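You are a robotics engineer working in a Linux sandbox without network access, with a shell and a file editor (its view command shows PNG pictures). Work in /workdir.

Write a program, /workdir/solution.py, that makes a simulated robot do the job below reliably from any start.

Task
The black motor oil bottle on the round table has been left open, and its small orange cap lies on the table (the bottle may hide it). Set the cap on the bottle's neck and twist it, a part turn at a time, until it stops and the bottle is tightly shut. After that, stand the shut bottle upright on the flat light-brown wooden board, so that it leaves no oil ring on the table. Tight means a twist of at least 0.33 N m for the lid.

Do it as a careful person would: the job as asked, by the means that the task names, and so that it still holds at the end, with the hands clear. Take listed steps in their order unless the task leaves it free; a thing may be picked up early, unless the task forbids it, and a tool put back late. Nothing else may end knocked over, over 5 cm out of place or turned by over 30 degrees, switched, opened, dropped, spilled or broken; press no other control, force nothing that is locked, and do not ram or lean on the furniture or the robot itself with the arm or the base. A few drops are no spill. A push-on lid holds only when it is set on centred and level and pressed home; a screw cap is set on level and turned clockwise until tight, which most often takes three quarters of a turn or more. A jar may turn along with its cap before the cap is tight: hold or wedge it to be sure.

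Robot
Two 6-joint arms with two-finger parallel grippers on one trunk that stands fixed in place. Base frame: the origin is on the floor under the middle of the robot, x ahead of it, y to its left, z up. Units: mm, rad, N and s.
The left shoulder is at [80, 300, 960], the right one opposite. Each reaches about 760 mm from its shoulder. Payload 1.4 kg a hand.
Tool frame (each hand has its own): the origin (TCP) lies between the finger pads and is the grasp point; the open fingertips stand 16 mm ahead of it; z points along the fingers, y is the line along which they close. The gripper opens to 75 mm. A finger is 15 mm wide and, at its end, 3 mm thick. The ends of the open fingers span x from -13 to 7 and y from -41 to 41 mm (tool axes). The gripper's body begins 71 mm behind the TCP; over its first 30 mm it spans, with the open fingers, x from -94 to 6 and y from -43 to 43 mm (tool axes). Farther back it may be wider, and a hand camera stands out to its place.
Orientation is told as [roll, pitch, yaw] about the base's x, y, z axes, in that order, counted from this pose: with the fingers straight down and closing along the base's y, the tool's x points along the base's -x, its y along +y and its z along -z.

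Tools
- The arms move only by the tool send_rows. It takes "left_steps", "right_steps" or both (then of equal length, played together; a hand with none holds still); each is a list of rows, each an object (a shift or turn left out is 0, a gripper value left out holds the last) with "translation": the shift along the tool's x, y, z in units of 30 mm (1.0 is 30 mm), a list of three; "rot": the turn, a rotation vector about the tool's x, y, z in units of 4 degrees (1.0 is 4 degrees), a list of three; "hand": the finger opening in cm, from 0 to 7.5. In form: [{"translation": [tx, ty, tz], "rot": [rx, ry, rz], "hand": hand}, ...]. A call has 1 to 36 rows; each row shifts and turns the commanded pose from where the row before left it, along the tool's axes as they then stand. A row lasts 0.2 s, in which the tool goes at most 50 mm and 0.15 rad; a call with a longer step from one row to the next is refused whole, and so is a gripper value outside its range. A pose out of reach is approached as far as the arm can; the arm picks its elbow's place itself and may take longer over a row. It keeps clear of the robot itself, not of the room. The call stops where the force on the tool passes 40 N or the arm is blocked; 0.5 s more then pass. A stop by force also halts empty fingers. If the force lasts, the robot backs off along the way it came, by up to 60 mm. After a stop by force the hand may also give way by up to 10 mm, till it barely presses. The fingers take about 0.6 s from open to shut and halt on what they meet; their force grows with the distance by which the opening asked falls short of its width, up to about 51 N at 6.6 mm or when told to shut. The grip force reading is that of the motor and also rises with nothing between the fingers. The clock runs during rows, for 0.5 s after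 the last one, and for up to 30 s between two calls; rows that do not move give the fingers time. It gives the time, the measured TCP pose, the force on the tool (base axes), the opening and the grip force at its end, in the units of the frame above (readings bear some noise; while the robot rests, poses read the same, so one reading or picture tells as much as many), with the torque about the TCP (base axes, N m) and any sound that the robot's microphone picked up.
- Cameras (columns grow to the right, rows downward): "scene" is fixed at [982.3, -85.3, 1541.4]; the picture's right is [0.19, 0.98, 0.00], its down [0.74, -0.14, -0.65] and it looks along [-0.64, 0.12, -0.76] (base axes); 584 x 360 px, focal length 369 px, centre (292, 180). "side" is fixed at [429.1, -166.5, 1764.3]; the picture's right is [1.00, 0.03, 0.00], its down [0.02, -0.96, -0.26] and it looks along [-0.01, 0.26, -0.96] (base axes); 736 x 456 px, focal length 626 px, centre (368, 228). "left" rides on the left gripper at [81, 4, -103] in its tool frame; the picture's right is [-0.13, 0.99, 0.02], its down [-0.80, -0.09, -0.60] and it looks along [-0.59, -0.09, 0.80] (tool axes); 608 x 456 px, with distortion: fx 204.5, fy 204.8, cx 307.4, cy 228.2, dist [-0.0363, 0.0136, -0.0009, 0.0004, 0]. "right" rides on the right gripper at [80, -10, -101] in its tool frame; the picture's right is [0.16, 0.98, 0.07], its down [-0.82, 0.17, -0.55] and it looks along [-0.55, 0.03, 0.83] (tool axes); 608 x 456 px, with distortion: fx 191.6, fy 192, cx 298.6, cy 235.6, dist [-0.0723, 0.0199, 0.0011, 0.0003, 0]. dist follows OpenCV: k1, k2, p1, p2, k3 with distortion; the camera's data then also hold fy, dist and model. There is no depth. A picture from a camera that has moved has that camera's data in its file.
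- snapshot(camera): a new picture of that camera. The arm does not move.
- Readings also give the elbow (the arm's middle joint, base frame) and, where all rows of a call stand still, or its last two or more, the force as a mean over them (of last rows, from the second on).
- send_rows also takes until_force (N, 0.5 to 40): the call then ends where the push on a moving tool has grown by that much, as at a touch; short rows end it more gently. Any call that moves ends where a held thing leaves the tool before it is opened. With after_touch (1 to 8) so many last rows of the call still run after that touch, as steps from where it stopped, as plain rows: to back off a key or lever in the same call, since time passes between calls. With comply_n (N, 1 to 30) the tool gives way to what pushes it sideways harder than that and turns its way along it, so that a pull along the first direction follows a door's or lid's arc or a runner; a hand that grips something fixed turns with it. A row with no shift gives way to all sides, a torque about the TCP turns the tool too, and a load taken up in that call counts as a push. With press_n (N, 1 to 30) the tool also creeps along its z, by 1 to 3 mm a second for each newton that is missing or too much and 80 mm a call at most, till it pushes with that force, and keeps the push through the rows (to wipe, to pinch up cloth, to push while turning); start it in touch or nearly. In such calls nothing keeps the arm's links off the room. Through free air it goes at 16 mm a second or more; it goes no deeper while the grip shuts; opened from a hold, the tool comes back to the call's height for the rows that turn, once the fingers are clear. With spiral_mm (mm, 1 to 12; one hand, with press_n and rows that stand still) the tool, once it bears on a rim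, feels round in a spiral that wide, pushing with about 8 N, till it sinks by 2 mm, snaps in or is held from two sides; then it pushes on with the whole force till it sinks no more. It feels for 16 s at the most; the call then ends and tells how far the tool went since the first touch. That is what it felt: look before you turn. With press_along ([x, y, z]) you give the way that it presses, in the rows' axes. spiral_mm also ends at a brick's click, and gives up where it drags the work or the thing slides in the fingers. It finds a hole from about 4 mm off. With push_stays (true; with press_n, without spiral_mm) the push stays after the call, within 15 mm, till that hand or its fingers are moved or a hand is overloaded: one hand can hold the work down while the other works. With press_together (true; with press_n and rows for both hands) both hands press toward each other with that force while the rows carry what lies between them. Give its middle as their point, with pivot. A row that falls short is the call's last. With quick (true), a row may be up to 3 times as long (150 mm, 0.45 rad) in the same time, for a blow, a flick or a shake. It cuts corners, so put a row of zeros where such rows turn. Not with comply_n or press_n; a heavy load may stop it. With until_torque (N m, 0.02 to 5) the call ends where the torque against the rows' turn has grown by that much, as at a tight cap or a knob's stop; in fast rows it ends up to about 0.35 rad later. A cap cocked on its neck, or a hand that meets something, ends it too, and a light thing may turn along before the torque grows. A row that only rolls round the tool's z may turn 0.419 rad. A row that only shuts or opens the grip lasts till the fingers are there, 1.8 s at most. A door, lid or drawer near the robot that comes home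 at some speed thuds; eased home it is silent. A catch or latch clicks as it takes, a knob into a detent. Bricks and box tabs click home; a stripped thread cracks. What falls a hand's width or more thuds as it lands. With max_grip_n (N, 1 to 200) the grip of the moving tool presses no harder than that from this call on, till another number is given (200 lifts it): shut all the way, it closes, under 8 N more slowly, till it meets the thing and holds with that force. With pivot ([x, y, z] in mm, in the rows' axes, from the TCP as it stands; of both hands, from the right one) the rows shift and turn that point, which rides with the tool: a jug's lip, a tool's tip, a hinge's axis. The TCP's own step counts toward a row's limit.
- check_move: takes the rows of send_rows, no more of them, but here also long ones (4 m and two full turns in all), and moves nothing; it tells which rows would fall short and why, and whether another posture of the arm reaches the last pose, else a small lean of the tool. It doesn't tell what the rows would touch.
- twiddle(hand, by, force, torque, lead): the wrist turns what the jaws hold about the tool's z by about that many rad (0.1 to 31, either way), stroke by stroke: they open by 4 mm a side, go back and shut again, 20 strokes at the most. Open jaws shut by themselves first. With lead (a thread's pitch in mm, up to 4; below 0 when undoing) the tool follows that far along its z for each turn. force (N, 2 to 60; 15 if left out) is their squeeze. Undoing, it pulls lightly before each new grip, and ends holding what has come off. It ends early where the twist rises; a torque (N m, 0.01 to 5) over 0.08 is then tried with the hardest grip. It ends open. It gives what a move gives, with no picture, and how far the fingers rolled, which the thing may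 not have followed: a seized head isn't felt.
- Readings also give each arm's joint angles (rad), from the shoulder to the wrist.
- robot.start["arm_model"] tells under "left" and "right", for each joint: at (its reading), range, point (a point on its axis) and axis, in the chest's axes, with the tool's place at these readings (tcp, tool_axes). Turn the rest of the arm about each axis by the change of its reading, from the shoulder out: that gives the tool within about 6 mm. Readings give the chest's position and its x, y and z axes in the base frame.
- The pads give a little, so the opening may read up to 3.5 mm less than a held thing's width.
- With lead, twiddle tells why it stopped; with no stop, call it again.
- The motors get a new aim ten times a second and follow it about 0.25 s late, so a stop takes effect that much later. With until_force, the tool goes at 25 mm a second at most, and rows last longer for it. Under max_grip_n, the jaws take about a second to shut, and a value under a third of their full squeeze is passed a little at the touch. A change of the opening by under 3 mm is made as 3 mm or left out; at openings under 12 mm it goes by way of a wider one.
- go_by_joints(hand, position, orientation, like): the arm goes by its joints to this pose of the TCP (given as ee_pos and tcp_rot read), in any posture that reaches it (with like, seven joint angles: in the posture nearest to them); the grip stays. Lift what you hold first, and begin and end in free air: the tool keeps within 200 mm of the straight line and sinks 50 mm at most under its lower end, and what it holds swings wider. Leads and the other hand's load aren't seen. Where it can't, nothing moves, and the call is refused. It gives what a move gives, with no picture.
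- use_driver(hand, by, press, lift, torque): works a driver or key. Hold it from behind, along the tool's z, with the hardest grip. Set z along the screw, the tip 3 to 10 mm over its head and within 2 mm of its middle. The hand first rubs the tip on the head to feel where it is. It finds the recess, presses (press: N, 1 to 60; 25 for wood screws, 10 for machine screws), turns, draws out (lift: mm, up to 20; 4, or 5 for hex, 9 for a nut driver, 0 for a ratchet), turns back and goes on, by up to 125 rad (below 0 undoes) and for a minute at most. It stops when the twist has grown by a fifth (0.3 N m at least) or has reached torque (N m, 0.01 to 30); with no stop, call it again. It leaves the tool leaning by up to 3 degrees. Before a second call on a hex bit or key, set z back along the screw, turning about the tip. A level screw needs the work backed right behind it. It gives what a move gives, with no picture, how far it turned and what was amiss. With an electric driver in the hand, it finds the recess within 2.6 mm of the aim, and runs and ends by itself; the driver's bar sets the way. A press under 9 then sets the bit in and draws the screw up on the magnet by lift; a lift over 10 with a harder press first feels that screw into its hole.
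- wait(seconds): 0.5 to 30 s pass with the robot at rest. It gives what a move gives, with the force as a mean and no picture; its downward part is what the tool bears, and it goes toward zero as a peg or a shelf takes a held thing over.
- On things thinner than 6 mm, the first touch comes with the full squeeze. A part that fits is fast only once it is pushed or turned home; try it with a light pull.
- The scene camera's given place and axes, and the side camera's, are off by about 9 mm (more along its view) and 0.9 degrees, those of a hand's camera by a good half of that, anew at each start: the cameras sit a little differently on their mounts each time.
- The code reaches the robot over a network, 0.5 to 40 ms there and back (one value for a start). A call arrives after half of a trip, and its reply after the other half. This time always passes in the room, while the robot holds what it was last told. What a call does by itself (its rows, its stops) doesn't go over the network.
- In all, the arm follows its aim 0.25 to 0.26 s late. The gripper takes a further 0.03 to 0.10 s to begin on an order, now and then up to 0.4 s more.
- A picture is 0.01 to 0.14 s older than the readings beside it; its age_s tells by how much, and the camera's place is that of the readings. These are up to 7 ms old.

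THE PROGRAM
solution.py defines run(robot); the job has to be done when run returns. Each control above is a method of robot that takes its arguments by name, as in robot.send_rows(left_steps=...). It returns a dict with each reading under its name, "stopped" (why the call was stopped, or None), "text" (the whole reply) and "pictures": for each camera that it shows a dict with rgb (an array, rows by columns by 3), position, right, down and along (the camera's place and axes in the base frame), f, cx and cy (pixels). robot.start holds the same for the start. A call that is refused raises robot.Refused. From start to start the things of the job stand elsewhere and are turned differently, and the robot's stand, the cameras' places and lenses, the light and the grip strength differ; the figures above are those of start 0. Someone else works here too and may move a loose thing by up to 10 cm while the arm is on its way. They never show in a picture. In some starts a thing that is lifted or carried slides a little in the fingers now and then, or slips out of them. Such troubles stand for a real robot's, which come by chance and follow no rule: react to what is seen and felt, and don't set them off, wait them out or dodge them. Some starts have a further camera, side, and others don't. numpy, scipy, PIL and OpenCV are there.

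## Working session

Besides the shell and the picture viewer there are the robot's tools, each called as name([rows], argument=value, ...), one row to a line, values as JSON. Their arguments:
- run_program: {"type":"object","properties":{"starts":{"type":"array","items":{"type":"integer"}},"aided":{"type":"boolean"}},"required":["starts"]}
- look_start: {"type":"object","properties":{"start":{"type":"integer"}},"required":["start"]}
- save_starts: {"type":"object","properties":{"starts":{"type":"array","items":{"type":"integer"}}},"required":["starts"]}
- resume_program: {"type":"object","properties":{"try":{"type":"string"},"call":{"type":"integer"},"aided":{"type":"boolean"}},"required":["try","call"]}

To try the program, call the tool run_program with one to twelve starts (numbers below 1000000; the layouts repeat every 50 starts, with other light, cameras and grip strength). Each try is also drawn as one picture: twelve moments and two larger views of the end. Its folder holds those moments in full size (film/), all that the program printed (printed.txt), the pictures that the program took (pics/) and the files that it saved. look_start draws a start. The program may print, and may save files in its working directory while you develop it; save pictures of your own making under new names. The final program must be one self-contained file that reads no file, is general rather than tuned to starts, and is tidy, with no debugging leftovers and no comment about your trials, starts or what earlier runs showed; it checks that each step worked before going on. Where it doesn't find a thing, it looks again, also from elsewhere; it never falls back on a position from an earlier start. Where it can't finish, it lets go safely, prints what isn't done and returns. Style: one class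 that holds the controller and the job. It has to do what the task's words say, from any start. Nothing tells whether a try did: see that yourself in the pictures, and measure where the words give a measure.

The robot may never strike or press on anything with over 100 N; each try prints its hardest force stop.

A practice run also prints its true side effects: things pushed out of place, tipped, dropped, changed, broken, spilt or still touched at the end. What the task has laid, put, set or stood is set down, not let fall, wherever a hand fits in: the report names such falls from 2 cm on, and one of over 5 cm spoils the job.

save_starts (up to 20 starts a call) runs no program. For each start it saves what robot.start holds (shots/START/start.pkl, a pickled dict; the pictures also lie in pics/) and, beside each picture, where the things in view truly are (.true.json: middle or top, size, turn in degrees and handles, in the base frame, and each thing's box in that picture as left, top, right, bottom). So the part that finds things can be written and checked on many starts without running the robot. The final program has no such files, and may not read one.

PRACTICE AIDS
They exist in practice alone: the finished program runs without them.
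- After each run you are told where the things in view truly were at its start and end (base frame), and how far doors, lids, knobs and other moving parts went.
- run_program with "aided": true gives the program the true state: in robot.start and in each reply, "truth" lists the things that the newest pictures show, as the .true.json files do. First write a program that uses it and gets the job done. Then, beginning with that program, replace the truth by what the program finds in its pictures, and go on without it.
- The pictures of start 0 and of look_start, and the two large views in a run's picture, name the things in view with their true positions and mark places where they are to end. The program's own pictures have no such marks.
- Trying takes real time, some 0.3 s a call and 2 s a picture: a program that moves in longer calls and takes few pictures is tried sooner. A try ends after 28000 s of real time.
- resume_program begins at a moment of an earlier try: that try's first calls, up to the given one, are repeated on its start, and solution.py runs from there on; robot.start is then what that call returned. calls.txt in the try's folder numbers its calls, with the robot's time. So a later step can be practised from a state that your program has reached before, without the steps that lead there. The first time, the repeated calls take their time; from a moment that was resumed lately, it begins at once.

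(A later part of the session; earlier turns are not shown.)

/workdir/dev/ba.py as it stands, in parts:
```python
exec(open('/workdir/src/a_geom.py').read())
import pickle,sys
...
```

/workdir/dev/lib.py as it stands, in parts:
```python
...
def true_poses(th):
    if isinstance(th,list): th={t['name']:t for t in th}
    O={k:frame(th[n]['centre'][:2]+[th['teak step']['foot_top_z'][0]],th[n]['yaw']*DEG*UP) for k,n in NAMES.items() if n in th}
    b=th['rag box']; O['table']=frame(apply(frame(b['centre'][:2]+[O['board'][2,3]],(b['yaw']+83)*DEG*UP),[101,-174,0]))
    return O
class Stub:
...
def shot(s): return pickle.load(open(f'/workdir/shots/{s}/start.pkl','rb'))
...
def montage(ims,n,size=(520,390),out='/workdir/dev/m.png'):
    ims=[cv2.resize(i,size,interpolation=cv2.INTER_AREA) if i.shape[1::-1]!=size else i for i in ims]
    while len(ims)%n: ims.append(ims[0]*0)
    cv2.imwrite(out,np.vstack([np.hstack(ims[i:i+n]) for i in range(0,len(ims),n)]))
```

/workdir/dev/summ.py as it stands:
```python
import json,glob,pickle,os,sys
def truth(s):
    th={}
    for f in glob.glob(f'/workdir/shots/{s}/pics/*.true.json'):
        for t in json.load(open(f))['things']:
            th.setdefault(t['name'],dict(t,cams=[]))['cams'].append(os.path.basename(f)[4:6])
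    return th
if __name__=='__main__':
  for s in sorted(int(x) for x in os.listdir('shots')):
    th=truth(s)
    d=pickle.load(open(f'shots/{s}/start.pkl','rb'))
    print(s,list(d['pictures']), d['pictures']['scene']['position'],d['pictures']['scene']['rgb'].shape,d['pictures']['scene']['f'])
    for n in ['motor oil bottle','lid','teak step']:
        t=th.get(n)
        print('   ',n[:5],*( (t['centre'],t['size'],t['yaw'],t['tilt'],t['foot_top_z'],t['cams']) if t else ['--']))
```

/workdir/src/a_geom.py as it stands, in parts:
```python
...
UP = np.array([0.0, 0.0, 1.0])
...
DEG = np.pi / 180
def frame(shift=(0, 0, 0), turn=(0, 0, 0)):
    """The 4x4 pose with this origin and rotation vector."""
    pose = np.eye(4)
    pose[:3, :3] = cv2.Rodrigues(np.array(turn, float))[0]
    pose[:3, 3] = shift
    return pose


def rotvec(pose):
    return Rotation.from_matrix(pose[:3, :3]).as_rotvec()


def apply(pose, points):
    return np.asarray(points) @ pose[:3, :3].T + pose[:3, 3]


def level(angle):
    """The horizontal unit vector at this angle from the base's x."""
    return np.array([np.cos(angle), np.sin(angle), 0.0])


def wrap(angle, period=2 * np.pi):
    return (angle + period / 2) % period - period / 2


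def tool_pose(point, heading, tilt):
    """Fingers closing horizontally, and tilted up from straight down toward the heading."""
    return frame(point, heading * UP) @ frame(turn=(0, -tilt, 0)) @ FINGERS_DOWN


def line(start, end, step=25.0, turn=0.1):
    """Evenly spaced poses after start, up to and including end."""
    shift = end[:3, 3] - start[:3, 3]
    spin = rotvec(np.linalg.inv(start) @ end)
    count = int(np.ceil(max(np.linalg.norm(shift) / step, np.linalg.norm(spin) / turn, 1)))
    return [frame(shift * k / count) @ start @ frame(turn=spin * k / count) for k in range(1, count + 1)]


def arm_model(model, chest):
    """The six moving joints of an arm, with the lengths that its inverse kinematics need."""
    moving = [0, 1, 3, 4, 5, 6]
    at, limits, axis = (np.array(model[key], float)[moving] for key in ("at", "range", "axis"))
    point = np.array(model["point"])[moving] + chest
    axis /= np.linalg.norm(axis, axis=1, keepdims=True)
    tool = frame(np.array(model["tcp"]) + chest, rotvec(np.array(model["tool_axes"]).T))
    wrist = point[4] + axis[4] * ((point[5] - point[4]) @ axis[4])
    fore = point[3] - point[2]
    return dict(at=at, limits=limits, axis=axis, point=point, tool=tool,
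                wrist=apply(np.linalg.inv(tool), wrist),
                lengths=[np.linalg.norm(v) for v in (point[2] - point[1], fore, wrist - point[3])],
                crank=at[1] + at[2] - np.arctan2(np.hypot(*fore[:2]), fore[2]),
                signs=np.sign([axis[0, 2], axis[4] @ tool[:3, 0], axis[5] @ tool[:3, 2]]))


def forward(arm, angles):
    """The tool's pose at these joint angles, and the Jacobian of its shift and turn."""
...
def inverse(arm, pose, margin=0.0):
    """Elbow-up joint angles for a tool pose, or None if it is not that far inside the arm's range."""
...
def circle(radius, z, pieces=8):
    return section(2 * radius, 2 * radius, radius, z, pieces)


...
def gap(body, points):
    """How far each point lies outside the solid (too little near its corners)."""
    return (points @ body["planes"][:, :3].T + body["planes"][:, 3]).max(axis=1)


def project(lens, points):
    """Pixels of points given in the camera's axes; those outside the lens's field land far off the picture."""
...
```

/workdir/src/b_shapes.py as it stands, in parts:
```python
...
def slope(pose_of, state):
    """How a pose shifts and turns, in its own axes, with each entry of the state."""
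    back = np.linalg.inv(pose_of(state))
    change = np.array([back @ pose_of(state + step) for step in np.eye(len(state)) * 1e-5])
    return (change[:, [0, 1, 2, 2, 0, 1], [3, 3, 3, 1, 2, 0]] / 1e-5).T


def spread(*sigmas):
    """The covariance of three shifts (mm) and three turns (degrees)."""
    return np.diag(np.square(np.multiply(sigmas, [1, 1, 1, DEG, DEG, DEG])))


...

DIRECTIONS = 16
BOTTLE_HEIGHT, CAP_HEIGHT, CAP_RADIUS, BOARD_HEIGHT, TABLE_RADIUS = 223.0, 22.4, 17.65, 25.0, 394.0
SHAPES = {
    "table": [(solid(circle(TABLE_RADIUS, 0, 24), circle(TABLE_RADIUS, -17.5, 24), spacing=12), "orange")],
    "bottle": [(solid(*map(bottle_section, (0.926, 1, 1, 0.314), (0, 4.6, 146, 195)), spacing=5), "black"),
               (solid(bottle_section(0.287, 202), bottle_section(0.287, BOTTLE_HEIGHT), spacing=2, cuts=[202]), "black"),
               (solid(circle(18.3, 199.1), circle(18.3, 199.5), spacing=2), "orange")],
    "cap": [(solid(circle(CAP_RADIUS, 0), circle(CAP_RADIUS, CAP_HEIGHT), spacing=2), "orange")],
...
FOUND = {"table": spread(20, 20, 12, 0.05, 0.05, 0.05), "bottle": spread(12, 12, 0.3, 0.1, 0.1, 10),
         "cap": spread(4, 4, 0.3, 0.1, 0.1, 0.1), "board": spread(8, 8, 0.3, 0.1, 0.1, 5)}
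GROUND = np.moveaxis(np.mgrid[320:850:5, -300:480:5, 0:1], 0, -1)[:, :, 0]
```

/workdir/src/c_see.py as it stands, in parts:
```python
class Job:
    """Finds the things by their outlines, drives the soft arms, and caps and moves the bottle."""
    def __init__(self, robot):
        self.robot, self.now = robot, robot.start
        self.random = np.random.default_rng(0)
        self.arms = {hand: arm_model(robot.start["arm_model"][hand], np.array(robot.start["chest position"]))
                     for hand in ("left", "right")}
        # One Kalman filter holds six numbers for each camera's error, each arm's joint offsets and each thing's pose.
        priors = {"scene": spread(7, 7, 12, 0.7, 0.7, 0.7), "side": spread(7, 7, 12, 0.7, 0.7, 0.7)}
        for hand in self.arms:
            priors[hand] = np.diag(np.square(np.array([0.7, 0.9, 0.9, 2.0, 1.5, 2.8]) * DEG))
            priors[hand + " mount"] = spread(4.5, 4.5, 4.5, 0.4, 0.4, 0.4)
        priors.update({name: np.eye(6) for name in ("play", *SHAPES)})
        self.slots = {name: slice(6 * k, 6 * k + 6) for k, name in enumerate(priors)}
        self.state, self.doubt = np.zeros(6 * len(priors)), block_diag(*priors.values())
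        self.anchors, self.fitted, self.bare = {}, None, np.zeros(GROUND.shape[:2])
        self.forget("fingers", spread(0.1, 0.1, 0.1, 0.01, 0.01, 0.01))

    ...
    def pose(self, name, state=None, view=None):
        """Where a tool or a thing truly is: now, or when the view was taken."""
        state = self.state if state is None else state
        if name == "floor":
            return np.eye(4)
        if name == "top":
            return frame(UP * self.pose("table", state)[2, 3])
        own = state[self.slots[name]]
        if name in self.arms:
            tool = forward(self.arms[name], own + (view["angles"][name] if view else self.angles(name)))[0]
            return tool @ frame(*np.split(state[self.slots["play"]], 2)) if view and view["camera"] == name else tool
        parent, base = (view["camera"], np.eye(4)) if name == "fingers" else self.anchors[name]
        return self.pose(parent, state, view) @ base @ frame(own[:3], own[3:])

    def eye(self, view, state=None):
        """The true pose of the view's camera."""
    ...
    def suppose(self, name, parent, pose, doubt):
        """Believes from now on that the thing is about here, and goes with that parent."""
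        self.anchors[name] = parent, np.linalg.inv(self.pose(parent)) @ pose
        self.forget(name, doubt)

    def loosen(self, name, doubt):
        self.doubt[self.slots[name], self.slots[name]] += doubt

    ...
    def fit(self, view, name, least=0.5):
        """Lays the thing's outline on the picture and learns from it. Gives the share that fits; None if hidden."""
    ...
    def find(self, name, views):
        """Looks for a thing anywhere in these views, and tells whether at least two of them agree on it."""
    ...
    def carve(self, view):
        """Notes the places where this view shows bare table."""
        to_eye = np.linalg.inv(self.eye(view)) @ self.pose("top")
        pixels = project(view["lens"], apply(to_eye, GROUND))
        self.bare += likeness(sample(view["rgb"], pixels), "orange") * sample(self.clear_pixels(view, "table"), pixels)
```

View /workdir/dev/m1.png

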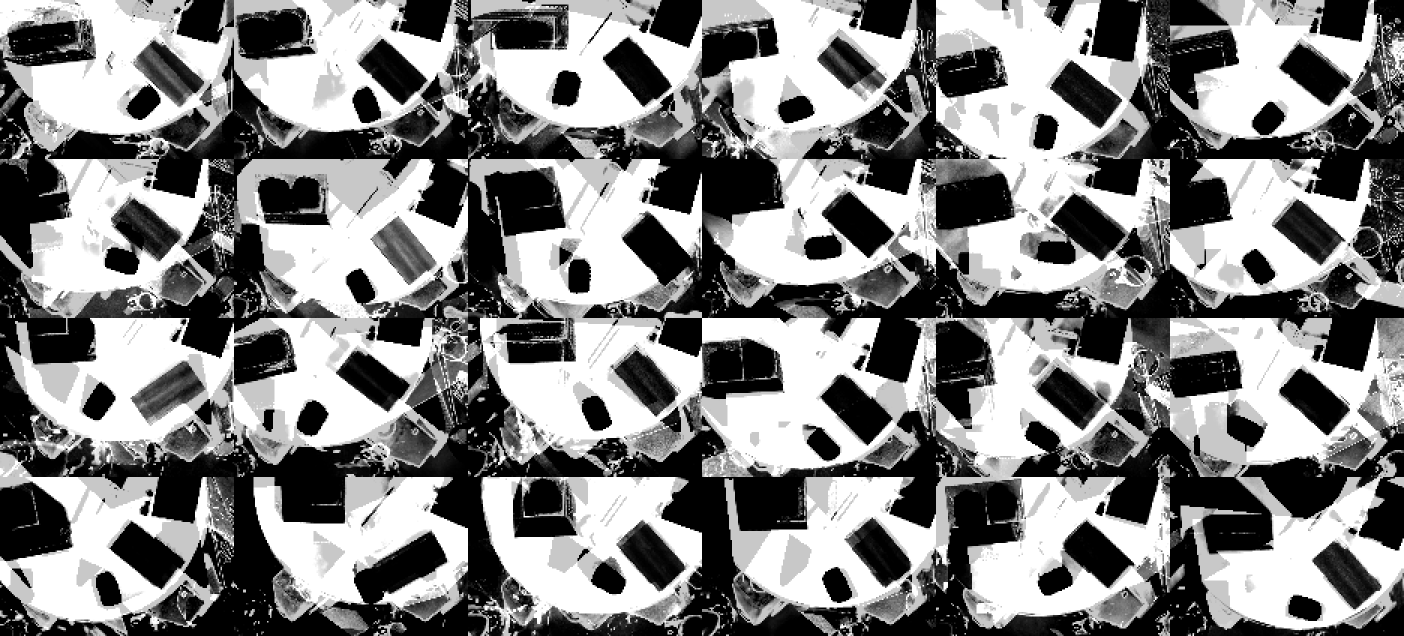

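```bash
cd /workdir; python3 - <<'E'
p='/workdir/src/a_geom.py'; s=open(p).read()
a=s.index('def line('); b=s.index('def arm_model')
s=s[:a]+'''def heading_of(direction):
    return np.arctan2(direction[1], direction[0])


def apart(one, other):
    """How far apart two poses are, in mm; a degree counts as 4 mm."""
    change = np.linalg.inv(one) @ other
    return max(np.linalg.norm(change[:3, 3]), 4 * np.linalg.norm(rotvec(change)) / DEG)


def eased(steps):
    """Shares of a way, up to 1, that start and end gently and never grow by more than 1 / steps."""
    share = np.linspace(0, 1, int(1.5 * steps) + 4)[1:]
    return share * share * (3 - 2 * share)


def line(start, end, step):
    """Poses on the straight way from start to end."""
    shift, spin = end[:3, 3] - start[:3, 3], rotvec(np.linalg.inv(start) @ end)
    return [frame(shift * share) @ start @ frame(turn=spin * share) for share in eased(apart(start, end) / step)]


'''+s[b:]
open(p,'w').write(s)
p='/workdir/src/b_shapes.py'; s=open(p).read()
s=s.replace('''DIRECTIONS = 16''','''def arm_balls(arm, angles, opening):
    """Balls (x, y, z, radius) that roughly fill a hand and its forearm."""
    fingers = [(-1, 1, 9, 7), (-10, 2, -15, 12)] + [(x, 11, -58, 14) for x in (-6, -30, -54, -78)]
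    balls = np.array([(x, side * (opening / 2 + y), z, radius) for x, y, z, radius in fingers for side in (1, -1)]
                     + [(x, y, -85, 19) for x in (-12, -44, -76) for y in (-27, 27)]
                     + [(-44, 0, z, 36) for z in (-125, -155, -185)] + [(40, 0, -115, 12), (85, 0, -108, 24)])
    balls[:, :3] = apply(forward(arm, angles)[0], balls[:, :3])
    out, (upper, fore, _) = level(angles[0] * arm["signs"][0]), arm["lengths"]
    lift, slant = angles[1], angles[1] + angles[2] - arm["crank"]
    elbow = arm["point"][1] + upper * (out * np.sin(lift) + UP * np.cos(lift))
    forearm = elbow + np.outer(np.linspace(0, fore, 7), out * np.sin(slant) + UP * np.cos(slant))
    return np.vstack([balls, np.c_[forearm, np.full(7, 38)]])


def between(balls, others):
    """The least gap between two sets of balls."""
    return np.min(np.linalg.norm(balls[:, None, :3] - others[:, :3], axis=2) - balls[:, 3:] - others[:, 3])


def off(balls, name, pose):
    """The least gap between the balls and a thing at this pose."""
    points = apply(np.linalg.inv(pose), balls[:, :3])
    return min(np.min(gap(part, points) - balls[:, 3]) for part, _ in SHAPES[name])


DIRECTIONS = 16''')
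s+='''
STIFFNESS = np.array([80, 80, 80, 10, 10, 10]) * 1e3  # N mm / rad
FRICTION = np.array([3, 9, 7, 6, 6, 4]) * 1e-3  # rad by which each moving joint trails its aim
OPEN, CAP_OPENING, CAP_SQUEEZE = 75, 54, 22
BOTTLE_GRIP = tool_pose((-5, 0, 128), 0, 80 * DEG)
TIGHT = 0.33


Trouble = RuntimeError
'''
open(p,'w').write(s)
p='/workdir/src/c_see.py'; s=open(p).read()
s=s.replace('if view and view["camera"] == name else tool','if (view or self.fitted)["camera"] == name else tool').replace("{}, None, np.zeros(GROUND",'{}, {"camera": None}, np.zeros(GROUND')
s=s.replace('''        # One Kalman''','''        for hand, arm in self.arms.items():
            arm.update(aim=arm["at"], goal=arm["at"], sense=np.zeros(6), load=0.0)
        self.weight, self.tight, self.placed = 4.3, False, False
        # One Kalman''')
s=s.replace('''    def loosen(self''','''    def attach(self, name, parent, doubt, turn=0.0):
        """Lets the thing go with another parent, keeping what is known; its own axes are turned about its z."""
        def relative(state):
            return np.linalg.inv(self.pose(parent, state)) @ self.pose(name, state) @ frame(turn=turn * UP)

        change = np.eye(len(self.state))
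        change[self.slots[name]] = slope(relative, self.state)
        self.anchors[name] = parent, relative(self.state)
        self.state[self.slots[name]], self.doubt = 0, change @ self.doubt @ change.T
        self.loosen(name, doubt)

    def parent(self, name):
        return self.anchors[name][0] if name in self.anchors else None

    def loosen(self''')
s+='''
    def cameras(self):
        return [camera for camera in ("left", "right", "side", "scene") if camera in self.robot.start["pictures"]]

    def follow(self, view, name, doubt):
        """Fits a thing where it is believed to be or, if that is clearly better, within this doubt of there."""
        before = self.belief
        share, after = self.fit(view, name) or 0, self.belief
        if share < 0.9:
            self.belief = before
            self.loosen(name, doubt)
            shifted = self.fit(view, name) or 0
            if shifted > max(share + 0.07, 0.6):
                return shifted
            self.belief = after
        return share

    def check(self, camera, name):
        """Looks whether a free thing still stands where it did, and finds it anew if not."""
        view = self.view(camera)
        if self.follow(view, name, spread(12, 12, 0.3, 0.1, 0.1, 8)) < 0.6:
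            if not self.find(name, [view] + [self.view(other) for other in self.cameras() if other != camera]):
                raise Trouble(f"the {name} is no longer in sight")
        for other in ("bottle", "board", "cap", "table"):
            if other != name and self.parent(other) in ("top", "floor"):
                self.fit(view, other, least=0.65)
        self.carve(view)
'''
open(p,'w').write(s)
E
cat > src/d_move.py <<'E'

    # Moving

    def send(self, hand, rows, **options):
        """Plays the rows, and tells whether they ran to their end."""
        arm = self.arms[hand]
        for first in range(0, len(rows), 36):
            self.now = self.robot.send_rows(**{hand + "_steps": rows[first:first + 36]}, **options)
            if self.now["stopped"] or "out of reach" in self.now["text"]:
                arm.update(aim=self.angles(hand), goal=self.angles(hand), sense=np.zeros(6), load=0.0)
                if "until_torque" in options and "torque" in str(self.now["stopped"]):
                    return False
                raise Trouble(f"the {hand} arm stopped: {self.now['stopped'] or 'out of reach'}")
        return True

    def drive(self, hand, path, load=None, **options):
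        """Follows true joint angles, leading each joint by its friction and by its sag under the load (N)."""
        arm, rows = self.arms[hand], []
        loads = np.linspace(arm["load"], arm["load"] if load is None else load, len(path) + 1)[1:]
        for angles, arm["load"] in zip(path, loads):
            goal = angles - self.state[self.slots[hand]]
            arm["sense"] = np.clip(arm["sense"] + (goal - arm["goal"]) / 0.001, -1, 1)
            aim = goal + FRICTION * arm["sense"] + forward(arm, angles)[1][2] * arm["load"] / STIFFNESS
            step = np.linalg.inv(forward(arm, arm["aim"])[0]) @ forward(arm, aim)[0]
            rows.append({"translation": (step[:3, 3] / 30).tolist(), "rot": (rotvec(step) / (4 * DEG)).tolist()})
            arm.update(goal=goal, aim=aim)
        return self.send(hand, rows, **options)

    def goal(self, hand):
        """Where the tool was last sent."""
        return forward(self.arms[hand], self.arms[hand]["goal"] + self.state[self.slots[hand]])[0]

    def reach(self, hand, pose, margin=0.05):
        """True joint angles for the pose, or None if they or their readings are too near the arm's limits."""
        arm = self.arms[hand]
        angles = inverse(arm, pose, margin)
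        if angles is not None:
            low, high = (arm["limits"].T - angles + self.state[self.slots[hand]])
            if max(low.max(), -high.min()) < -margin:
                return angles
        return None

    def trace(self, hand, poses, **options):
        path = [self.reach(hand, pose, 0) for pose in poses]
        if any(angles is None for angles in path):
            raise Trouble(f"the way is out of the {hand} arm's reach")
        return self.drive(hand, path, **options)

    def glide(self, hand, *corners, step=25, **options):
        """Goes in straight lines, by at most so many mm a row."""
        corners = [self.goal(hand), *corners]
        return self.trace(hand, [pose for pair in zip(corners, corners[1:]) for pose in line(*pair, step)], **options)

    def grip(self, hand, opening, squeeze=200):
        self.send(hand, [{"hand": opening / 10}, {}], max_grip_n=squeeze)
        return self.now[hand + "_gripper_width"]

    def balls(self, hand, angles=None, opening=None):
        angles = self.angles(hand) + self.state[self.slots[hand]] if angles is None else angles
        return arm_balls(self.arms[hand], angles, opening or self.now[hand + "_gripper_width"])

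    def clutter(self):
        """For each place on the table, its distance from unknown things: patches that no view showed bare."""
        ground = apply(self.pose("top"), GROUND).reshape(-1, 3)
        covered = np.linalg.norm(ground - self.pose("table")[:3, 3], axis=1) < TABLE_RADIUS - 30
        for name, pose in (("board", self.pose("board")), *self.stood):
            covered &= gap(SHAPES[name][0][0], apply(np.linalg.inv(pose), ground)) > 20
        covered = ndimage.binary_opening(covered.reshape(self.bare.shape) & (self.bare < 0.7), np.ones((7, 7)))
        return np.minimum(ndimage.distance_transform_edt(~covered) * 5, 200) if covered.any() else covered + 200.0

    def room(self, *names):
        """A function that gives the least gap between some balls and these things, arms or the clutter."""
        things = {name: self.pose(name) for name in names if name in self.anchors}
        arms = [self.balls(name) for name in names if name in self.arms]
        clutter, top = self.clutter(), self.pose("top")[2, 3]

        def least_gap(balls):
            beside = ndimage.map_coordinates(clutter, ((balls[:, :2] - GROUND[0, 0, :2]) / 5).T, order=1, cval=200)
            trunk = np.maximum(balls[:, 0] - TRUNK_FRONT, balls[:, 2] - TRUNK_TOP)
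            return min(np.min(np.minimum(trunk, np.maximum(beside, balls[:, 2] - top - CLUTTER_HEIGHT)) - balls[:, 3]), 200,
                       *(off(balls, *thing) for thing in things.items()), *(between(balls, arm) for arm in arms))
        return least_gap

    def travel(self, hand, pose):
        """Goes to the pose by the first of several ways that keeps clear of everything."""
        room = self.room("table", "board", "bottle", *(other for other in self.arms if other != hand))
        start, height = self.goal(hand), self.pose("top")[2, 3] + BOTTLE_HEIGHT + 60
        up, down = (frame(UP * max(height - end[2, 3], 0)) @ end for end in (start, pose))
        back, rest, ways = pose @ frame((0, 0, -50)), lookout(hand, 0), []
        for stops in ([], [back], [down], [up], [up, down], [rest], [up, rest, down]):
            corners = [self.arms[hand]["goal"] + self.state[self.slots[hand]]] + [self.reach(hand, stop, 0) for stop in (*stops, pose)]
            if all(angles is not None for angles in corners):
                path = []
                for one, other in zip(corners, corners[1:]):
                    tools = [forward(self.arms[hand], angles)[0] for angles in np.linspace(one, other, 6)]
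                    path += [one + (other - one) * share for share in eased(max(map(apart, tools, tools[1:])) * 5 / 26)]
                gaps = [room(self.balls(hand, angles)) for angles in path]
                ways.append((min(gaps) - min(gaps[0] - 3, gaps[-1] - 3, 30), min(gaps), path))
                if ways[-1][0] >= 0:
                    break
        shortfall, least, path = max(ways, key=lambda way: way[0], default=(-1, -1, None))
        if shortfall < 0 and least < 8:
            raise Trouble(f"the {hand} arm finds no clear way")
        self.drive(hand, path)
E
cat >> src/b_shapes.py <<'E'
TRUNK_FRONT, TRUNK_TOP, CLUTTER_HEIGHT = 105, 920, 170
STROKE = 60 * DEG


def lookout(hand, number):
    """Poses above everything on the table, from which a hand's camera overlooks it."""
    x, y, heading, tilt = {"left": [(350, 290, -15, 25), (440, 180, -20, 22), (520, 220, -60, 30), (470, 40, 0, 30)],
                           "right": [(350, -290, 25, 25), (420, -200, 40, 22), (500, -160, 80, 30), (380, -200, 20, 30)]}[hand][number]
    return tool_pose((x, y, 1025), heading * DEG, tilt * DEG)


def bottle_grip(bottle, back=0.0):
    """The tool's pose that holds the bottle's flat sides from its -x end, or stands that far back from it."""
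    return bottle @ frame((-back, 0, 0)) @ BOTTLE_GRIP


def cap_grip(cap, tilt):
    """The tool's pose that holds the cap from its -x side."""
    return cap @ tool_pose((-4, 0, 21), 0, tilt)


def on_neck(bottle, turn, height, shift=(0, 0), lean=0.0):
    """The cap's pose this high over the bottle's mouth, with its +x side raised by the lean."""
    return bottle @ frame((*shift, BOTTLE_HEIGHT + height), (0, -lean, 0)) @ frame(turn=turn * UP)
E
cat > src/e_job.py <<'E'

    # Planning

    def cap_plan(self):
        """The cap's pose, turned the way the left hand is to take it, and the hand's tilt."""
        place, room, plans = self.pose("cap")[:3, 3], self.room("board"), []
        straight = heading_of(place - self.arms["left"]["point"][0])
        for turn, tilt in itertools.product(range(-50, 51, 5), (35, 40, 45, 50)):
            cap = frame(place, (straight + turn * DEG) * UP)
            angles = self.reach("left", cap_grip(cap, tilt * DEG))
            if angles is not None:
                free = room(self.balls("left", angles, CAP_OPENING))
                plans.append((min(free, 15) - 0.2 * abs(turn) - 0.6 * tilt, cap, tilt * DEG))
        if not plans:
            raise Trouble("the cap is out of reach")
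        return max(plans, key=lambda plan: plan[0])[1:]

    def can_take(self, hand, bottle, room, backs=(0, 95)):
        path = [self.reach(hand, bottle_grip(bottle, back), 0.1) for back in backs]
        return all(angles is not None for angles in path) and all(room(self.balls(hand, angles, OPEN)) > 10 for angles in path)

    def first_turn(self, bottle, tilt):
        """The cap's turn on the neck from which the left hand can twist a whole stroke, clear of the right; or None."""
        holder = self.reach("right", bottle_grip(bottle))
        for turn in np.array([-40, -50, -60]) * DEG:
            path = [self.reach("left", cap_grip(on_neck(bottle, turn - stroke, height), tilt), 0.07)
                    for stroke in (0, STROKE) for height in (-25, 30)]
            if holder is None or any(angles is None for angles in path):
                return None
            if between(self.balls("left", path[0], CAP_OPENING), self.balls("right", holder, 62)) > 10:
                return turn
        return None

    def choose_spot(self, hand, tilt, cap=None):
        """The nearest upright pose for the bottle where the right hand can hold it while the left fetches and twists the cap."""
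        bottle, room = self.pose("bottle"), self.room("board")
        now, yaw = bottle[:3, 3] * (1, 1, 0) + self.pose("top")[:3, 3], heading_of(bottle[:3, 0])
        fetch = None
        if cap is not None:
            path = (self.reach("left", frame(UP * rise) @ cap_grip(cap @ frame((-back, 0, 0)), tilt), 0)
                    for back, rise in ((0, 0), (35, 0), (35, 80)))
            fetch = np.vstack([self.balls("left", angles, CAP_OPENING) for angles in path if angles is not None])
        standing_room, middle = self.room("board", *(["cap"] if cap is not None else [])), self.pose("table")[:3, 3]
        places = apply(self.pose("top"), GROUND[::2, ::2]).reshape(-1, 3)
        places = places[(np.linalg.norm(places - middle, axis=1) < TABLE_RADIUS - 45) & (places[:, 0] < 600)]
        options = sorted(itertools.product(places, np.arange(0, 71, 10) * DEG),
                         key=lambda option: np.linalg.norm(option[0] - now) + 30 * abs(option[1] - yaw))
        fallback = None
        for place, heading in [(now, yaw), *options]:
            spot = frame(place, heading * UP)
            foot = np.c_[apply(spot, [(-24, 0, 10), (0, 0, 10), (24, 0, 10)]), np.full(3, 32)]
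            if place is not now and (np.linalg.norm(foot[:, :3] - middle, axis=1).max() > TABLE_RADIUS - 45 or standing_room(foot) < 14):
                continue
            if fetch is not None and off(fetch, "bottle", spot) < 20 or not self.can_take(hand, spot, room):
                continue
            if hand == "left" and not self.can_take("right", spot, room):
                continue
            if fetch is not None and between(fetch, self.balls("right", self.reach("right", bottle_grip(spot)), 62)) < 20:
                continue
            if self.first_turn(spot, tilt) is not None:
                return spot
            if fallback is None and cap is not None:
                fallback = spot
        if fallback is None:
            raise Trouble("there is no place for the bottle that both hands reach")
        return fallback

    # The steps of the job

    def survey(self, names):
        """Raises both hands and finds the things, looking from more places until all are found."""
        views = []
        for number in (1, 2, 3):
            for hand in self.arms:
                if self.parent("bottle") != hand:
                    self.travel(hand, lookout(hand, number))
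            views += [self.view(camera) for camera in self.cameras()]
            names = [name for name in names if not self.find(name, views)]
            if not names:
                break
        else:
            raise Trouble(f"the {names[0]} is nowhere in sight")
        self.stood += [(name, self.pose(name)) for name in ("bottle", "board")]
        for view in views:
            self.carve(view)

    def get_bearings(self):
        """Learns how the hands' cameras sit from the fingers that they show, and raises the hands."""
        self.suppose("table", "floor", frame((780, 100, 728)), spread(100, 100, 12, 0.05, 0.05, 0.05))
        for hand in self.arms:
            self.fit(self.view(hand, self.robot.start["pictures"][hand]), "fingers")
            self.glide(hand, lookout(hand, 0))

    def take_bottle(self):
        """Grips the bottle from one narrow end, with the right hand if that can."""
        room = self.room("board", "table")
        for hand, turn in itertools.product(("right", "left"), (0, np.pi)):
            if self.can_take(hand, self.pose("bottle") @ frame(turn=turn * UP), room):
                break
        else:
            raise Trouble("neither hand can take the bottle")
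        self.attach("bottle", "top", spread(0, 0, 0, 0, 0, 0), turn)
        other = "left" if hand == "right" else "right"
        self.travel(other, lookout(other, 0))
        planned = self.pose("bottle")
        self.travel(hand, bottle_grip(planned, 95))
        for back in (75, 0):
            self.check(hand, "bottle")
            if apart(planned, self.pose("bottle")) > 25:
                raise Trouble("the bottle has moved")
            self.glide(hand, bottle_grip(self.pose("bottle"), back), step=12)
        if not 55 < self.grip(hand, 0) < 68:
            raise Trouble("the bottle is not between the fingers")
        self.suppose("bottle", hand, self.centred("bottle", hand), spread(2, 0.7, 1.5, 1, 1, 1))

    def centred(self, name, hand):
        """The thing's pose once the closing fingers have shifted it to their middle."""
        tool, pose = self.pose(hand), self.pose(name)
        return frame(tool[:3, 1] * (tool[:3, 1] @ (tool - pose)[:3, 3])) @ pose

    def holding(self, name, pose):
        """The tool's pose that puts the held thing at this pose."""
        return pose @ np.linalg.inv(self.pose(name)) @ self.pose(self.parent(name))

    def carry_bottle(self, spot):
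        """Takes the bottle's weight, and carries it low over the board and the cap to above the spot."""
        hand, bottle = self.parent("bottle"), self.pose("bottle")
        height = self.pose("top")[2, 3] + BOARD_HEIGHT + 17
        lifted, above = (frame((*pose[:2, 3], height), heading_of(pose[:3, 0]) * UP) for pose in (bottle, spot))
        self.glide(hand, self.holding("bottle", lifted), step=5, load=self.weight)
        give = np.sum(forward(self.arms[hand], self.angles(hand))[1][2] ** 2 / STIFFNESS)
        self.weight = np.clip(self.weight + (height - self.pose("bottle")[2, 3]) / give, 0, 12)
        self.glide(hand, self.holding("bottle", lifted), load=self.weight)
        self.glide(hand, self.holding("bottle", above), step=14)

    def lower_bottle(self, spot):
        """Sets the bottle down, and lets what lies under it take its weight."""
        hand = self.parent("bottle")
        self.glide(hand, self.holding("bottle", frame(-2 * UP) @ spot), step=6)
        self.trace(hand, [self.holding("bottle", spot)] * 6, load=0)
        if abs(self.pose("bottle")[2, 3] - spot[2, 3]) > 15:
            raise Trouble("the bottle does not stand where it was set")

    def release_bottle(self):
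        hand, bottle = self.parent("bottle"), self.pose("bottle")
        self.grip(hand, OPEN)
        bottle = frame(bottle[:3, 3], heading_of(bottle[:3, 0]) * UP)
        self.suppose("bottle", "top", bottle, spread(3, 3, 3, 0.1, 0.1, 2))
        self.glide(hand, bottle_grip(bottle, 95), step=14)

    def make_room(self):
        """Has the right hand hold the bottle where the left hand can do its next step; the left may have to turn it first."""
        while True:
            if self.parent("bottle") == "top":
                self.take_bottle()
            hand = self.parent("bottle")
            cap, tilt = (None, self.cap_tilt()) if self.parent("cap") == "left" else self.cap_plan()
            spot = self.choose_spot(hand, tilt, cap)
            if apart(spot, self.pose("bottle")) > 8:
                self.carry_bottle(spot)
                self.lower_bottle(spot)
            if hand == "right":
                return
            self.release_bottle()
            self.check(hand, "bottle")

    def cap_tilt(self):
        return np.arccos(-self.pose("left")[:3, 2] @ self.pose("cap")[:3, 2])

    def take_cap(self):
        """Grips the cap, draws it back from under whatever may overhang it, and lifts it."""
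        planned, tilt = self.cap_plan()
        self.attach("cap", "top", spread(0, 0, 0, 0, 0, 0), heading_of(planned[:3, 0]) - heading_of(self.pose("cap")[:3, 0]))
        self.grip("left", CAP_OPENING)
        self.travel("left", cap_grip(planned @ frame((-30, 0, 75)), tilt))
        for shift in ((-15, 0, 28), (0, 0, 0)):
            self.check("left", "cap")
            if np.linalg.norm((self.pose("cap") - planned)[:3, 3]) > 15:
                raise Trouble("the cap has moved")
            self.glide("left", cap_grip(self.pose("cap") @ frame(shift), tilt), step=7)
        if abs(self.grip("left", 0, CAP_SQUEEZE) - 2 * CAP_RADIUS + 1) > 3:
            raise Trouble("the cap is not between the fingers")
        self.suppose("cap", "left", self.centred("cap", "left"), spread(1.5, 0.4, 1.5, 1, 2, 0.1))
        back = frame(-32 * planned[:3, 0] + 3 * UP) @ self.goal("left")
        self.glide("left", back, frame(60 * UP) @ back, step=10)

    def look_at_neck(self):
        """Sees both the cap and the bottle from the left hand."""
        view = self.view("left")
        self.loosen("bottle", spread(0.5, 0.5, 0.5, 0.2, 0.2, 0.2))
        for name, doubt in (("bottle", spread(5, 5, 8, 2, 3, 2)), ("cap", spread(3, 0.5, 3, 2, 8, 0.1))):
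            if self.follow(view, name, doubt) < 0.5:
                raise Trouble(f"the {name} is not seen at the left hand")

    def cap_on_mouth(self):
        """The cap's pose, counted from the middle of the bottle's mouth."""
        return np.linalg.inv(on_neck(self.pose("bottle"), 0, 0)) @ self.pose("cap")

    def seat_cap(self):
        """Hooks the cap's near edge over the neck, pushes it against the neck till it drops on, and levels it."""
        def at(*where):
            return self.holding("cap", on_neck(self.pose("bottle"), *where))

        turn = self.first_turn(self.pose("bottle"), self.cap_tilt()) or -40 * DEG
        self.travel("left", at(turn - STROKE, 30))
        self.look_at_neck()
        self.glide("left", at(turn, 25))
        self.look_at_neck()
        for short, aside in ((3, 0), (3, 0), (6, 0), (3, 2.5), (3, -2.5), (0, 0)):
            self.glide("left", at(turn, 10, (-short, aside), LEAN), step=6)
            self.look_at_neck()
            self.glide("left", at(turn, -6, (-short, aside), LEAN), step=3)
            self.glide("left", at(turn, -11, (9 - short, aside), LEAN), step=2)
            if self.cap_on_mouth()[2, 3] < -4:
                self.glide("left", at(turn, -20, self.cap_on_mouth()[:2, 3]), step=4)
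                self.look_at_neck()
                if self.cap_on_mouth()[2, 3] < -11:
                    return turn
            self.glide("left", at(turn, 22), step=8)
        raise Trouble("the cap does not go on the neck")

    def twist_cap(self, turn):
        """Turns the cap clockwise, stroke by stroke, until it twice stands up to more than the torque asked."""
        tilt, stops = self.cap_tilt(), 0
        for _ in range(14):
            middle, height = self.cap_on_mouth()[:2, 3], self.cap_on_mouth()[2, 3]
            poses = [self.holding("cap", on_neck(self.pose("bottle"), turn - STROKE * share, height - 5, middle))
                     for share in np.linspace(0, 1, 18)]
            self.trace("left", poses[:1] * 2)
            self.trace("left", poses[1:], until_torque=TIGHT + 0.15)
            stops = stops + 1 if self.now["left_moment"][2] > TIGHT + 0.15 else 0
            self.suppose("cap", "bottle", on_neck(self.pose("bottle"), 0, -17.5), spread(0.5, 0.5, 2, 1, 1, 0.1))
            self.glide("left", self.pose("left"))
            self.grip("left", CAP_OPENING)
            if stops == 2:
                break
            self.glide("left", cap_grip(on_neck(self.pose("bottle"), turn, -17.5), tilt))
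            self.look_at_neck()
            self.glide("left", cap_grip(on_neck(self.pose("bottle"), turn, -17.5), tilt))
            if abs(self.grip("left", 0, CAP_SQUEEZE) - 2 * CAP_RADIUS + 1) > 3:
                raise Trouble("the cap is not between the fingers")
            self.attach("cap", "left", spread(0.5, 0.5, 0.5, 1, 1, 0.1), turn)
        else:
            raise Trouble("the cap does not come tight")
        self.glide("left", frame(50 * UP) @ self.goal("left") @ frame((0, 0, -20)), step=12)
        self.look_at_neck()
        self.tight = True

    def stand_on_board(self):
        self.grip("left", OPEN)
        self.travel("left", lookout("left", 1))
        self.check("left", "board")
        board, room, spots = self.pose("board"), self.room("board"), []
        for turn in np.arange(0, 360, 10) * DEG:
            spot = board @ frame(BOARD_HEIGHT * UP, turn * UP)
            if self.can_take("right", spot, room):
                spots.append((abs(np.sin(turn)) + apart(spot, self.pose("bottle")) / 500, spot))
        spot = min(spots, key=lambda option: option[0])[1]
        self.carry_bottle(spot)
        self.lower_bottle(spot)
        self.release_bottle()
        self.travel("right", lookout("right", 1))

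    def work(self):
        self.get_bearings()
        self.survey(["bottle", "table", "board", "cap"])
        self.make_room()
        self.take_cap()
        self.make_room()
        self.twist_cap(self.seat_cap())
        self.stand_on_board()


def run(robot):
    Job(robot).work()
E
sed -i 's/^STROKE = 60 \* DEG/STROKE, LEAN = 60 * DEG, 6 * DEG/' src/b_shapes.py
sed -i 's/self.weight, self.tight, self.placed = 4.3, False, False/self.weight, self.tight, self.placed, self.stood = 4.3, False, False, []/' src/c_see.py
cat > dev/wrap.py <<'E'


# ---- practice wrapper (not part of the final program)
import sys, pickle, time, traceback
_NAMES = dict(bottle='motor oil bottle', cap='lid', board='teak step')
class _Spy:
    def __init__(s, robot): s.rb = robot; s.start = robot.start; s.Refused = robot.Refused; s.log = [('start', {}, robot.start)]; s.truth = robot.start.get('truth')
    def __getattr__(s, n):
        def f(**kw):
            r = getattr(s.rb, n)(**kw); s.log.append((n, kw, r)); s.truth = r.get('truth') or s.truth
            x = [l for l in r['text'].split('\n') if 'heard' in l or 'stop' in l or 'of reach' in l]
            if x: print(f'   !{len(s.log) - 1}', ' | '.join(x)[:230])
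            return r
        return f
def _fmt(a):
    if isinstance(a, np.ndarray) and a.shape == (4, 4): return f"{a[:3, 3].round().astype(int)}"
    if isinstance(a, dict): return a.get('camera', '')
    if isinstance(a, (float, np.floating)): return f'{a:.2f}'
    if isinstance(a, (str, int, bool, np.bool_)) or a is None: return str(a)
    return ''
def _err(J, n):
    t = {t['name']: t for t in J.robot.truth or []}.get(_NAMES.get(n))
    if not t or n not in J.anchors: return ''
    P = J.pose(n); c = apply(P, UP * dict(bottle=111.5, cap=11.2, board=12.5)[n])
    return f"{n}@{np.array(t['centre']).astype(int)}y{t['yaw']:.0f}t{t['tilt']} e{(c - t['centre']).round().astype(int)}" + (f"{wrap(heading_of(P[:3, 0]) / DEG - t['yaw'], 180):+.0f}" if n != 'cap' else '')
def _mouth(J):
    if 'cap' not in J.anchors or 'bottle' not in J.anchors: return ''
    M = J.cap_on_mouth()
    return f"mouth{M[:3, 3]}ax{M[:2, 2] / DEG}" if np.linalg.norm(M[:3, 3]) < 45 else ''
def _hook(name, after=None):
    f = getattr(Job, name, None)
    if f is None: return
    def g(J, *a, **k):
        if not after: print(f"#{len(J.robot.log) - 1} t={J.now['t']:.0f} {name}", *map(_fmt, a))
        r = f(J, *a, **k)
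        if after:
            x = after(J, a, r)
            if x: print(f" {len(J.robot.log) - 1} {name}", x)
        return r
    setattr(Job, name, g)
def _drive(J, a, r):
    h = a[0]; D = J.pose(h)[:3, 3] - J.goal(h)[:3, 3]
    return f"{h[0]} {_fmt(J.goal(h))} d{D} " + (f"Mz={J.now['left_moment'][2]},{J.now['right_moment'][2]} " + _mouth(J) + ' ' + _err(J, 'cap') if h == 'left' and _mouth(J) else ' '.join(_err(J, n) for n in ('bottle', 'cap') if J.parent(n) == h)) + (f" W={J.weight:.1f}" if J.arms[h]['load'] else '')
for _n in 'survey take_bottle carry_bottle lower_bottle release_bottle take_cap seat_cap twist_cap stand_on_board recover inspect right_cap'.split(): _hook(_n)
_hook('drive', _drive)
_hook('grip', lambda J, a, r: f"{a[0][0]} {a[1]} -> {r} g={J.now[a[0] + '_grasp_force']}")
_hook('find', lambda J, a, r: f"{a[0]} {r} {max(J.dbg)[1]} {_err(J, a[0])}")
_hook('follow', lambda J, a, r: f"{a[0]['camera'][:2]} {a[1]} {r:.2f} {_err(J, a[1])} {_mouth(J) if a[1] == 'cap' else ''}")
_hook('choose_spot', lambda J, a, r: f"{_fmt(r)} {heading_of(r[:3, 0]) / DEG:.0f}" if r is not None else 'stay')
def run(robot, out='out.txt'):
    keep = sys.stdout
    if out: sys.stdout = open(out, 'w', buffering=1)
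    np.set_printoptions(precision=1, suppress=True, linewidth=200); spy = _Spy(robot); J = Job(spy)
    try: J.work()
    except Exception: print('CRASH', traceback.format_exc()[-700:])
    print('END', J.now['t'], *(_err(J, n) for n in _NAMES), 'cpu', round(time.process_time()))
    if out: pickle.dump(spy.log, open('log.pkl', 'wb'))
    sys.stdout = keep
    return J
E
cat > dev/build.sh <<'E'
#!/bin/bash
cd /workdir
if [ "$1" = final ]; then cat src/[a-z]_*.py | grep -v '#DBG' > solution.py; else cat src/[a-z]_*.py dev/wrap.py > solution.py; fi
python3 -c "import ast;ast.parse(open('solution.py').read())"
E
chmod +x dev/build.sh; sed -i 's/    return J$/    return None if out else J/' dev/wrap.py; dev/build.sh
cat > dev/t_plan.py <<'E'
from lib import *
def one(s):
    st=shot(s); th=truth(s); O=true_poses(th); J=Job(Stub(st)); t=time.time()
    for n in('table','bottle','board','cap'): J.suppose(n,'floor' if n=='table' else 'top',O[n],FOUND[n])
    g=apply(np.linalg.inv(O['box']),GROUND); sz=th['rag box']['size']; J.bare=1.0*((abs(g[...,0])>sz[0]/2)|(abs(g[...,1])>sz[1]/2))
    room=J.room('board','table'); ok=[(h,t) for h in('right','left') for t in(0,np.pi) if J.can_take(h,J.pose('bottle')@frame(turn=t*UP),room)]
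    if not ok: return f'{s} NO GRASP'
    h,tu=ok[0]; J.attach('bottle','top',np.zeros((6,6)),tu); cap,tilt=J.cap_plan(); b=J.pose('bottle'); f=lambda p:f"{p[:2,3].astype(int)}{heading_of(p[:3,0])/DEG:.0f}"
    try: spot=J.choose_spot(h,tilt,cap)
    except Trouble: return f'{s} NO SPOT'
    ft=J.first_turn(spot,tilt)
    return f"{s} {h[0]} cap {f(cap)}/{tilt/DEG:.0f} {f(b)} -> {f(spot)} {ft and round(ft/DEG)} {time.time()-t:.1f}s"
from multiprocessing import Pool
print('\n'.join(Pool(2).map(one,range(40))))
E
cd dev; python3 t_plan.py
```

```text
Traceback (most recent call last):
  File "/workdir/dev/t_plan.py", line 1, in <module>
    from lib import *
  File "/workdir/dev/lib.py", line 5, in <module>
    for f in sorted(glob.glob('/workdir/src/[a-z]_*.py')): exec(compile(open(f).read(),f,'exec'))
                                                                ~~~~~~~^^^^^^^^^^^^^^^^^^^^^^^^^
  File "/workdir/src/d_move.py", line 4
    def send(self, hand, rows, **options):
IndentationError: unexpected indent
```

```bash
cd /workdir/dev; python3 - <<'E'
s=open('lib.py').read()
s=s.replace("for f in sorted(glob.glob('/workdir/src/[a-z]_*.py')): exec(compile(open(f).read(),f,'exec'))","SRC=''.join(open(f).read() for f in sorted(glob.glob('/workdir/src/[a-z]_*.py'))); open('/tmp/all.py','w').write(SRC); exec(compile(SRC,'/tmp/all.py','exec'))")
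open('lib.py','w').write(s)
E
python3 t_plan.py
```

```text
0 l cap [588  87]-22/35 [493  -6]-46 -> [490 -10]0 None 0.7s
1 r cap [625 140]-16/35 [492  33]20 -> [492  33]20 -40 0.1s
2 r cap [637  96]-29/35 [549 144]-13 -> [500  30]30 -40 0.3s
3 r cap [616 140]-16/35 [479 160]109 -> [520  30]40 -40 0.3s
4 NO GRASP
5 NO GRASP
6 r cap [598 179]-13/35 [502  73]72 -> [500  70]70 -40 0.1s
7 r cap [573  80]-23/35 [425  56]28 -> [450 -10]60 -40 0.1s
8 r cap [577  80]-23/35 [455 107]-3 -> [460   0]10 -40 0.2s
9 r cap [647 127]-16/35 [551  73]95 -> [520  40]50 -40 0.1s
10 r cap [615 145]-16/35 [531  71]84 -> [500  50]60 -40 0.1s
11 r cap [583 190]-12/35 [483 179]34 -> [500  80]30 -40 0.2s
12 NO SPOT
13 l cap [625 186]-11/35 [511 218]-32 -> [530  80]30 -40 0.4s
14 r cap [641  65]-22/35 [525  54]24 -> [540 -30]20 None 0.4s
15 NO GRASP
16 r cap [567 203]-11/35 [448 125]60 -> [480  90]60 -40 0.1s
17 r cap [572 172]-14/35 [464 234]60 -> [450  80]60 -40 0.5s
18 r cap [576 166]-15/35 [462 120]17 -> [460  70]20 -40 0.1s
19 NO SPOT
20 r cap [599  59]-24/35 [500   8]63 -> [470 -20]50 -40 0.1s
21 r cap [611  62]-23/35 [484  27]29 -> [500 -20]10 None 0.6s
22 l cap [593 120]-19/35 [493  85]-67 -> [480  30]10 -40 0.1s
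23 r cap [544  63]-26/35 [412  30]73 -> [430 -20]60 -40 0.1s
24 NO GRASP
25 l cap [573 118]-20/35 [492 173]-54 -> [460  30]10 -40 0.5s
26 r cap [611  82]-22/35 [514  98]3 -> [500   0]0 None 0.6s
27 r cap [595  78]-23/35 [455 101]40 -> [460   0]60 -40 0.2s
28 NO GRASP
29 r cap [523 109]-22/35 [440  40]81 -> [430  10]60 -40 0.1s
30 l cap [584 121]-19/35 [459  67]-65 -> [490  20]20 -40 0.1s
31 r cap [572  76]-24/35 [472  97]46 -> [440   0]60 -40 0.2s
32 r cap [651  72]-21/35 [553  36]-14 -> [540 -10]0 None 0.4s
33 l cap [618 130]-17/35 [503 121]-66 -> [510  30]30 -40 0.2s
34 NO GRASP
35 r cap [594  95]-21/35 [456  -8]-10 -> [470  10]10 -40 0.1s
36 l cap [593  83]-22/35 [501  52]-51 -> [490   0]0 None 0.8s
37 r cap [546  78]-25/35 [443  10]21 -> [440   0]0 -40 0.1s
38 r cap [562 141]-18/35 [472 189]77 -> [470  40]70 -40 0.4s
39 r cap [631  89]-20/35 [494  86]53 -> [500  10]50 -40 0.1s
```

```bash
cd /workdir/dev; cat > t2.py <<'E'
from lib import *
for s in (4,5,15,24,28,34):
    st=shot(s); th=truth(s); O=true_poses(th); J=Job(Stub(st)); b=O['bottle']; y=wrap(heading_of(b[:3,0])-.3,np.pi)+.3; b=frame(b[:3,3],y*UP); out=[]
    for h in J.arms:
        for back in(0,95):
            q=inverse(J.arms[h],bottle_grip(b,back),-.03)
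            if q is None: out.append('-'); continue
            B=J.balls(h,q,75); m=np.minimum(q-J.arms[h]['limits'][:,0],J.arms[h]['limits'][:,1]-q)
            out.append(f"{h[0]}{back} j{m.argmin()+1} {m.min():.2f} tr {(np.maximum(B[:,0]-105,B[:,2]-920)-B[:,3]).min():.0f} bo {off(B,'board',O['board']):.0f}")
    print(s,b[:3,3],round(y/DEG),out)
ims=[]
for s in(0,37):
    st=shot(s); J=Job(Stub(st)); V=[J.view(c,st['pictures'][c]) for c in J.cameras()]
    for n in('table','bottle','board','cap'): J.suppose(n,'floor' if n=='table' else 'top',true_poses(truth(s))[n],spread(1,1,.5,.1,.1,1))
    for v in V:
        if v['camera'] in J.arms: J.fit(v,'fingers')
        for n in('bottle','board','cap'): J.fit(v,n)
    for v in V[2:]:
        im=np.ascontiguousarray((255*(v['rgb'][:,:,::-1]/255)**.6).astype(np.uint8)); E=np.linalg.inv(J.eye(v))
        for z,c in((880,(0,255,0)),(830,(0,255,255))): cv2.polylines(im,[project(v['lens'],apply(E,[(105,-380,z),(105,380,z),(-105,380,z),(-105,-380,z)])).astype(np.int32)],True,c)
        for h in J.arms:
            for B in J.balls(h):
                p=apply(E,B[:3]); cv2.circle(im,tuple(project(v['lens'],p).astype(int).tolist()),int(B[3]*v['lens'][0][0]/p[2]),(0,0,255))
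        ims.append(im)
montage(ims,2,(736,456))
E
python3 t2.py
```

```text
4 [409. 108. 719.] -12 ['l0 j4 -0.01 tr 55 bo 95', '-', 'r0 j5 0.23 tr 72 bo 95', 'r95 j5 0.14 tr -1 bo 179']
5 [440. 145. 734.] -45 ['l0 j4 0.17 tr 93 bo 139', 'l95 j4 0.07 tr 43 bo 234', '-', '-']
15 [426.  72. 726.] 45 ['-', '-', 'r0 j4 0.33 tr 96 bo 74', 'r95 j4 0.06 tr 53 bo 93']
24 [447. 126. 724.] -22 ['l0 j4 0.04 tr 80 bo 95', '-', 'r0 j5 0.15 tr 82 bo 95', '-']
28 [506.  49. 729.] -31 ['l0 j4 0.31 tr 119 bo 95', 'l95 j4 0.04 tr 71 bo 148', 'r0 j5 0.16 tr 101 bo 95', '-']
34 [485.  96. 737.] -30 ['l0 j4 0.24 tr 111 bo 123', 'l95 j4 -0.03 tr 50 bo 216', '-', '-']
```

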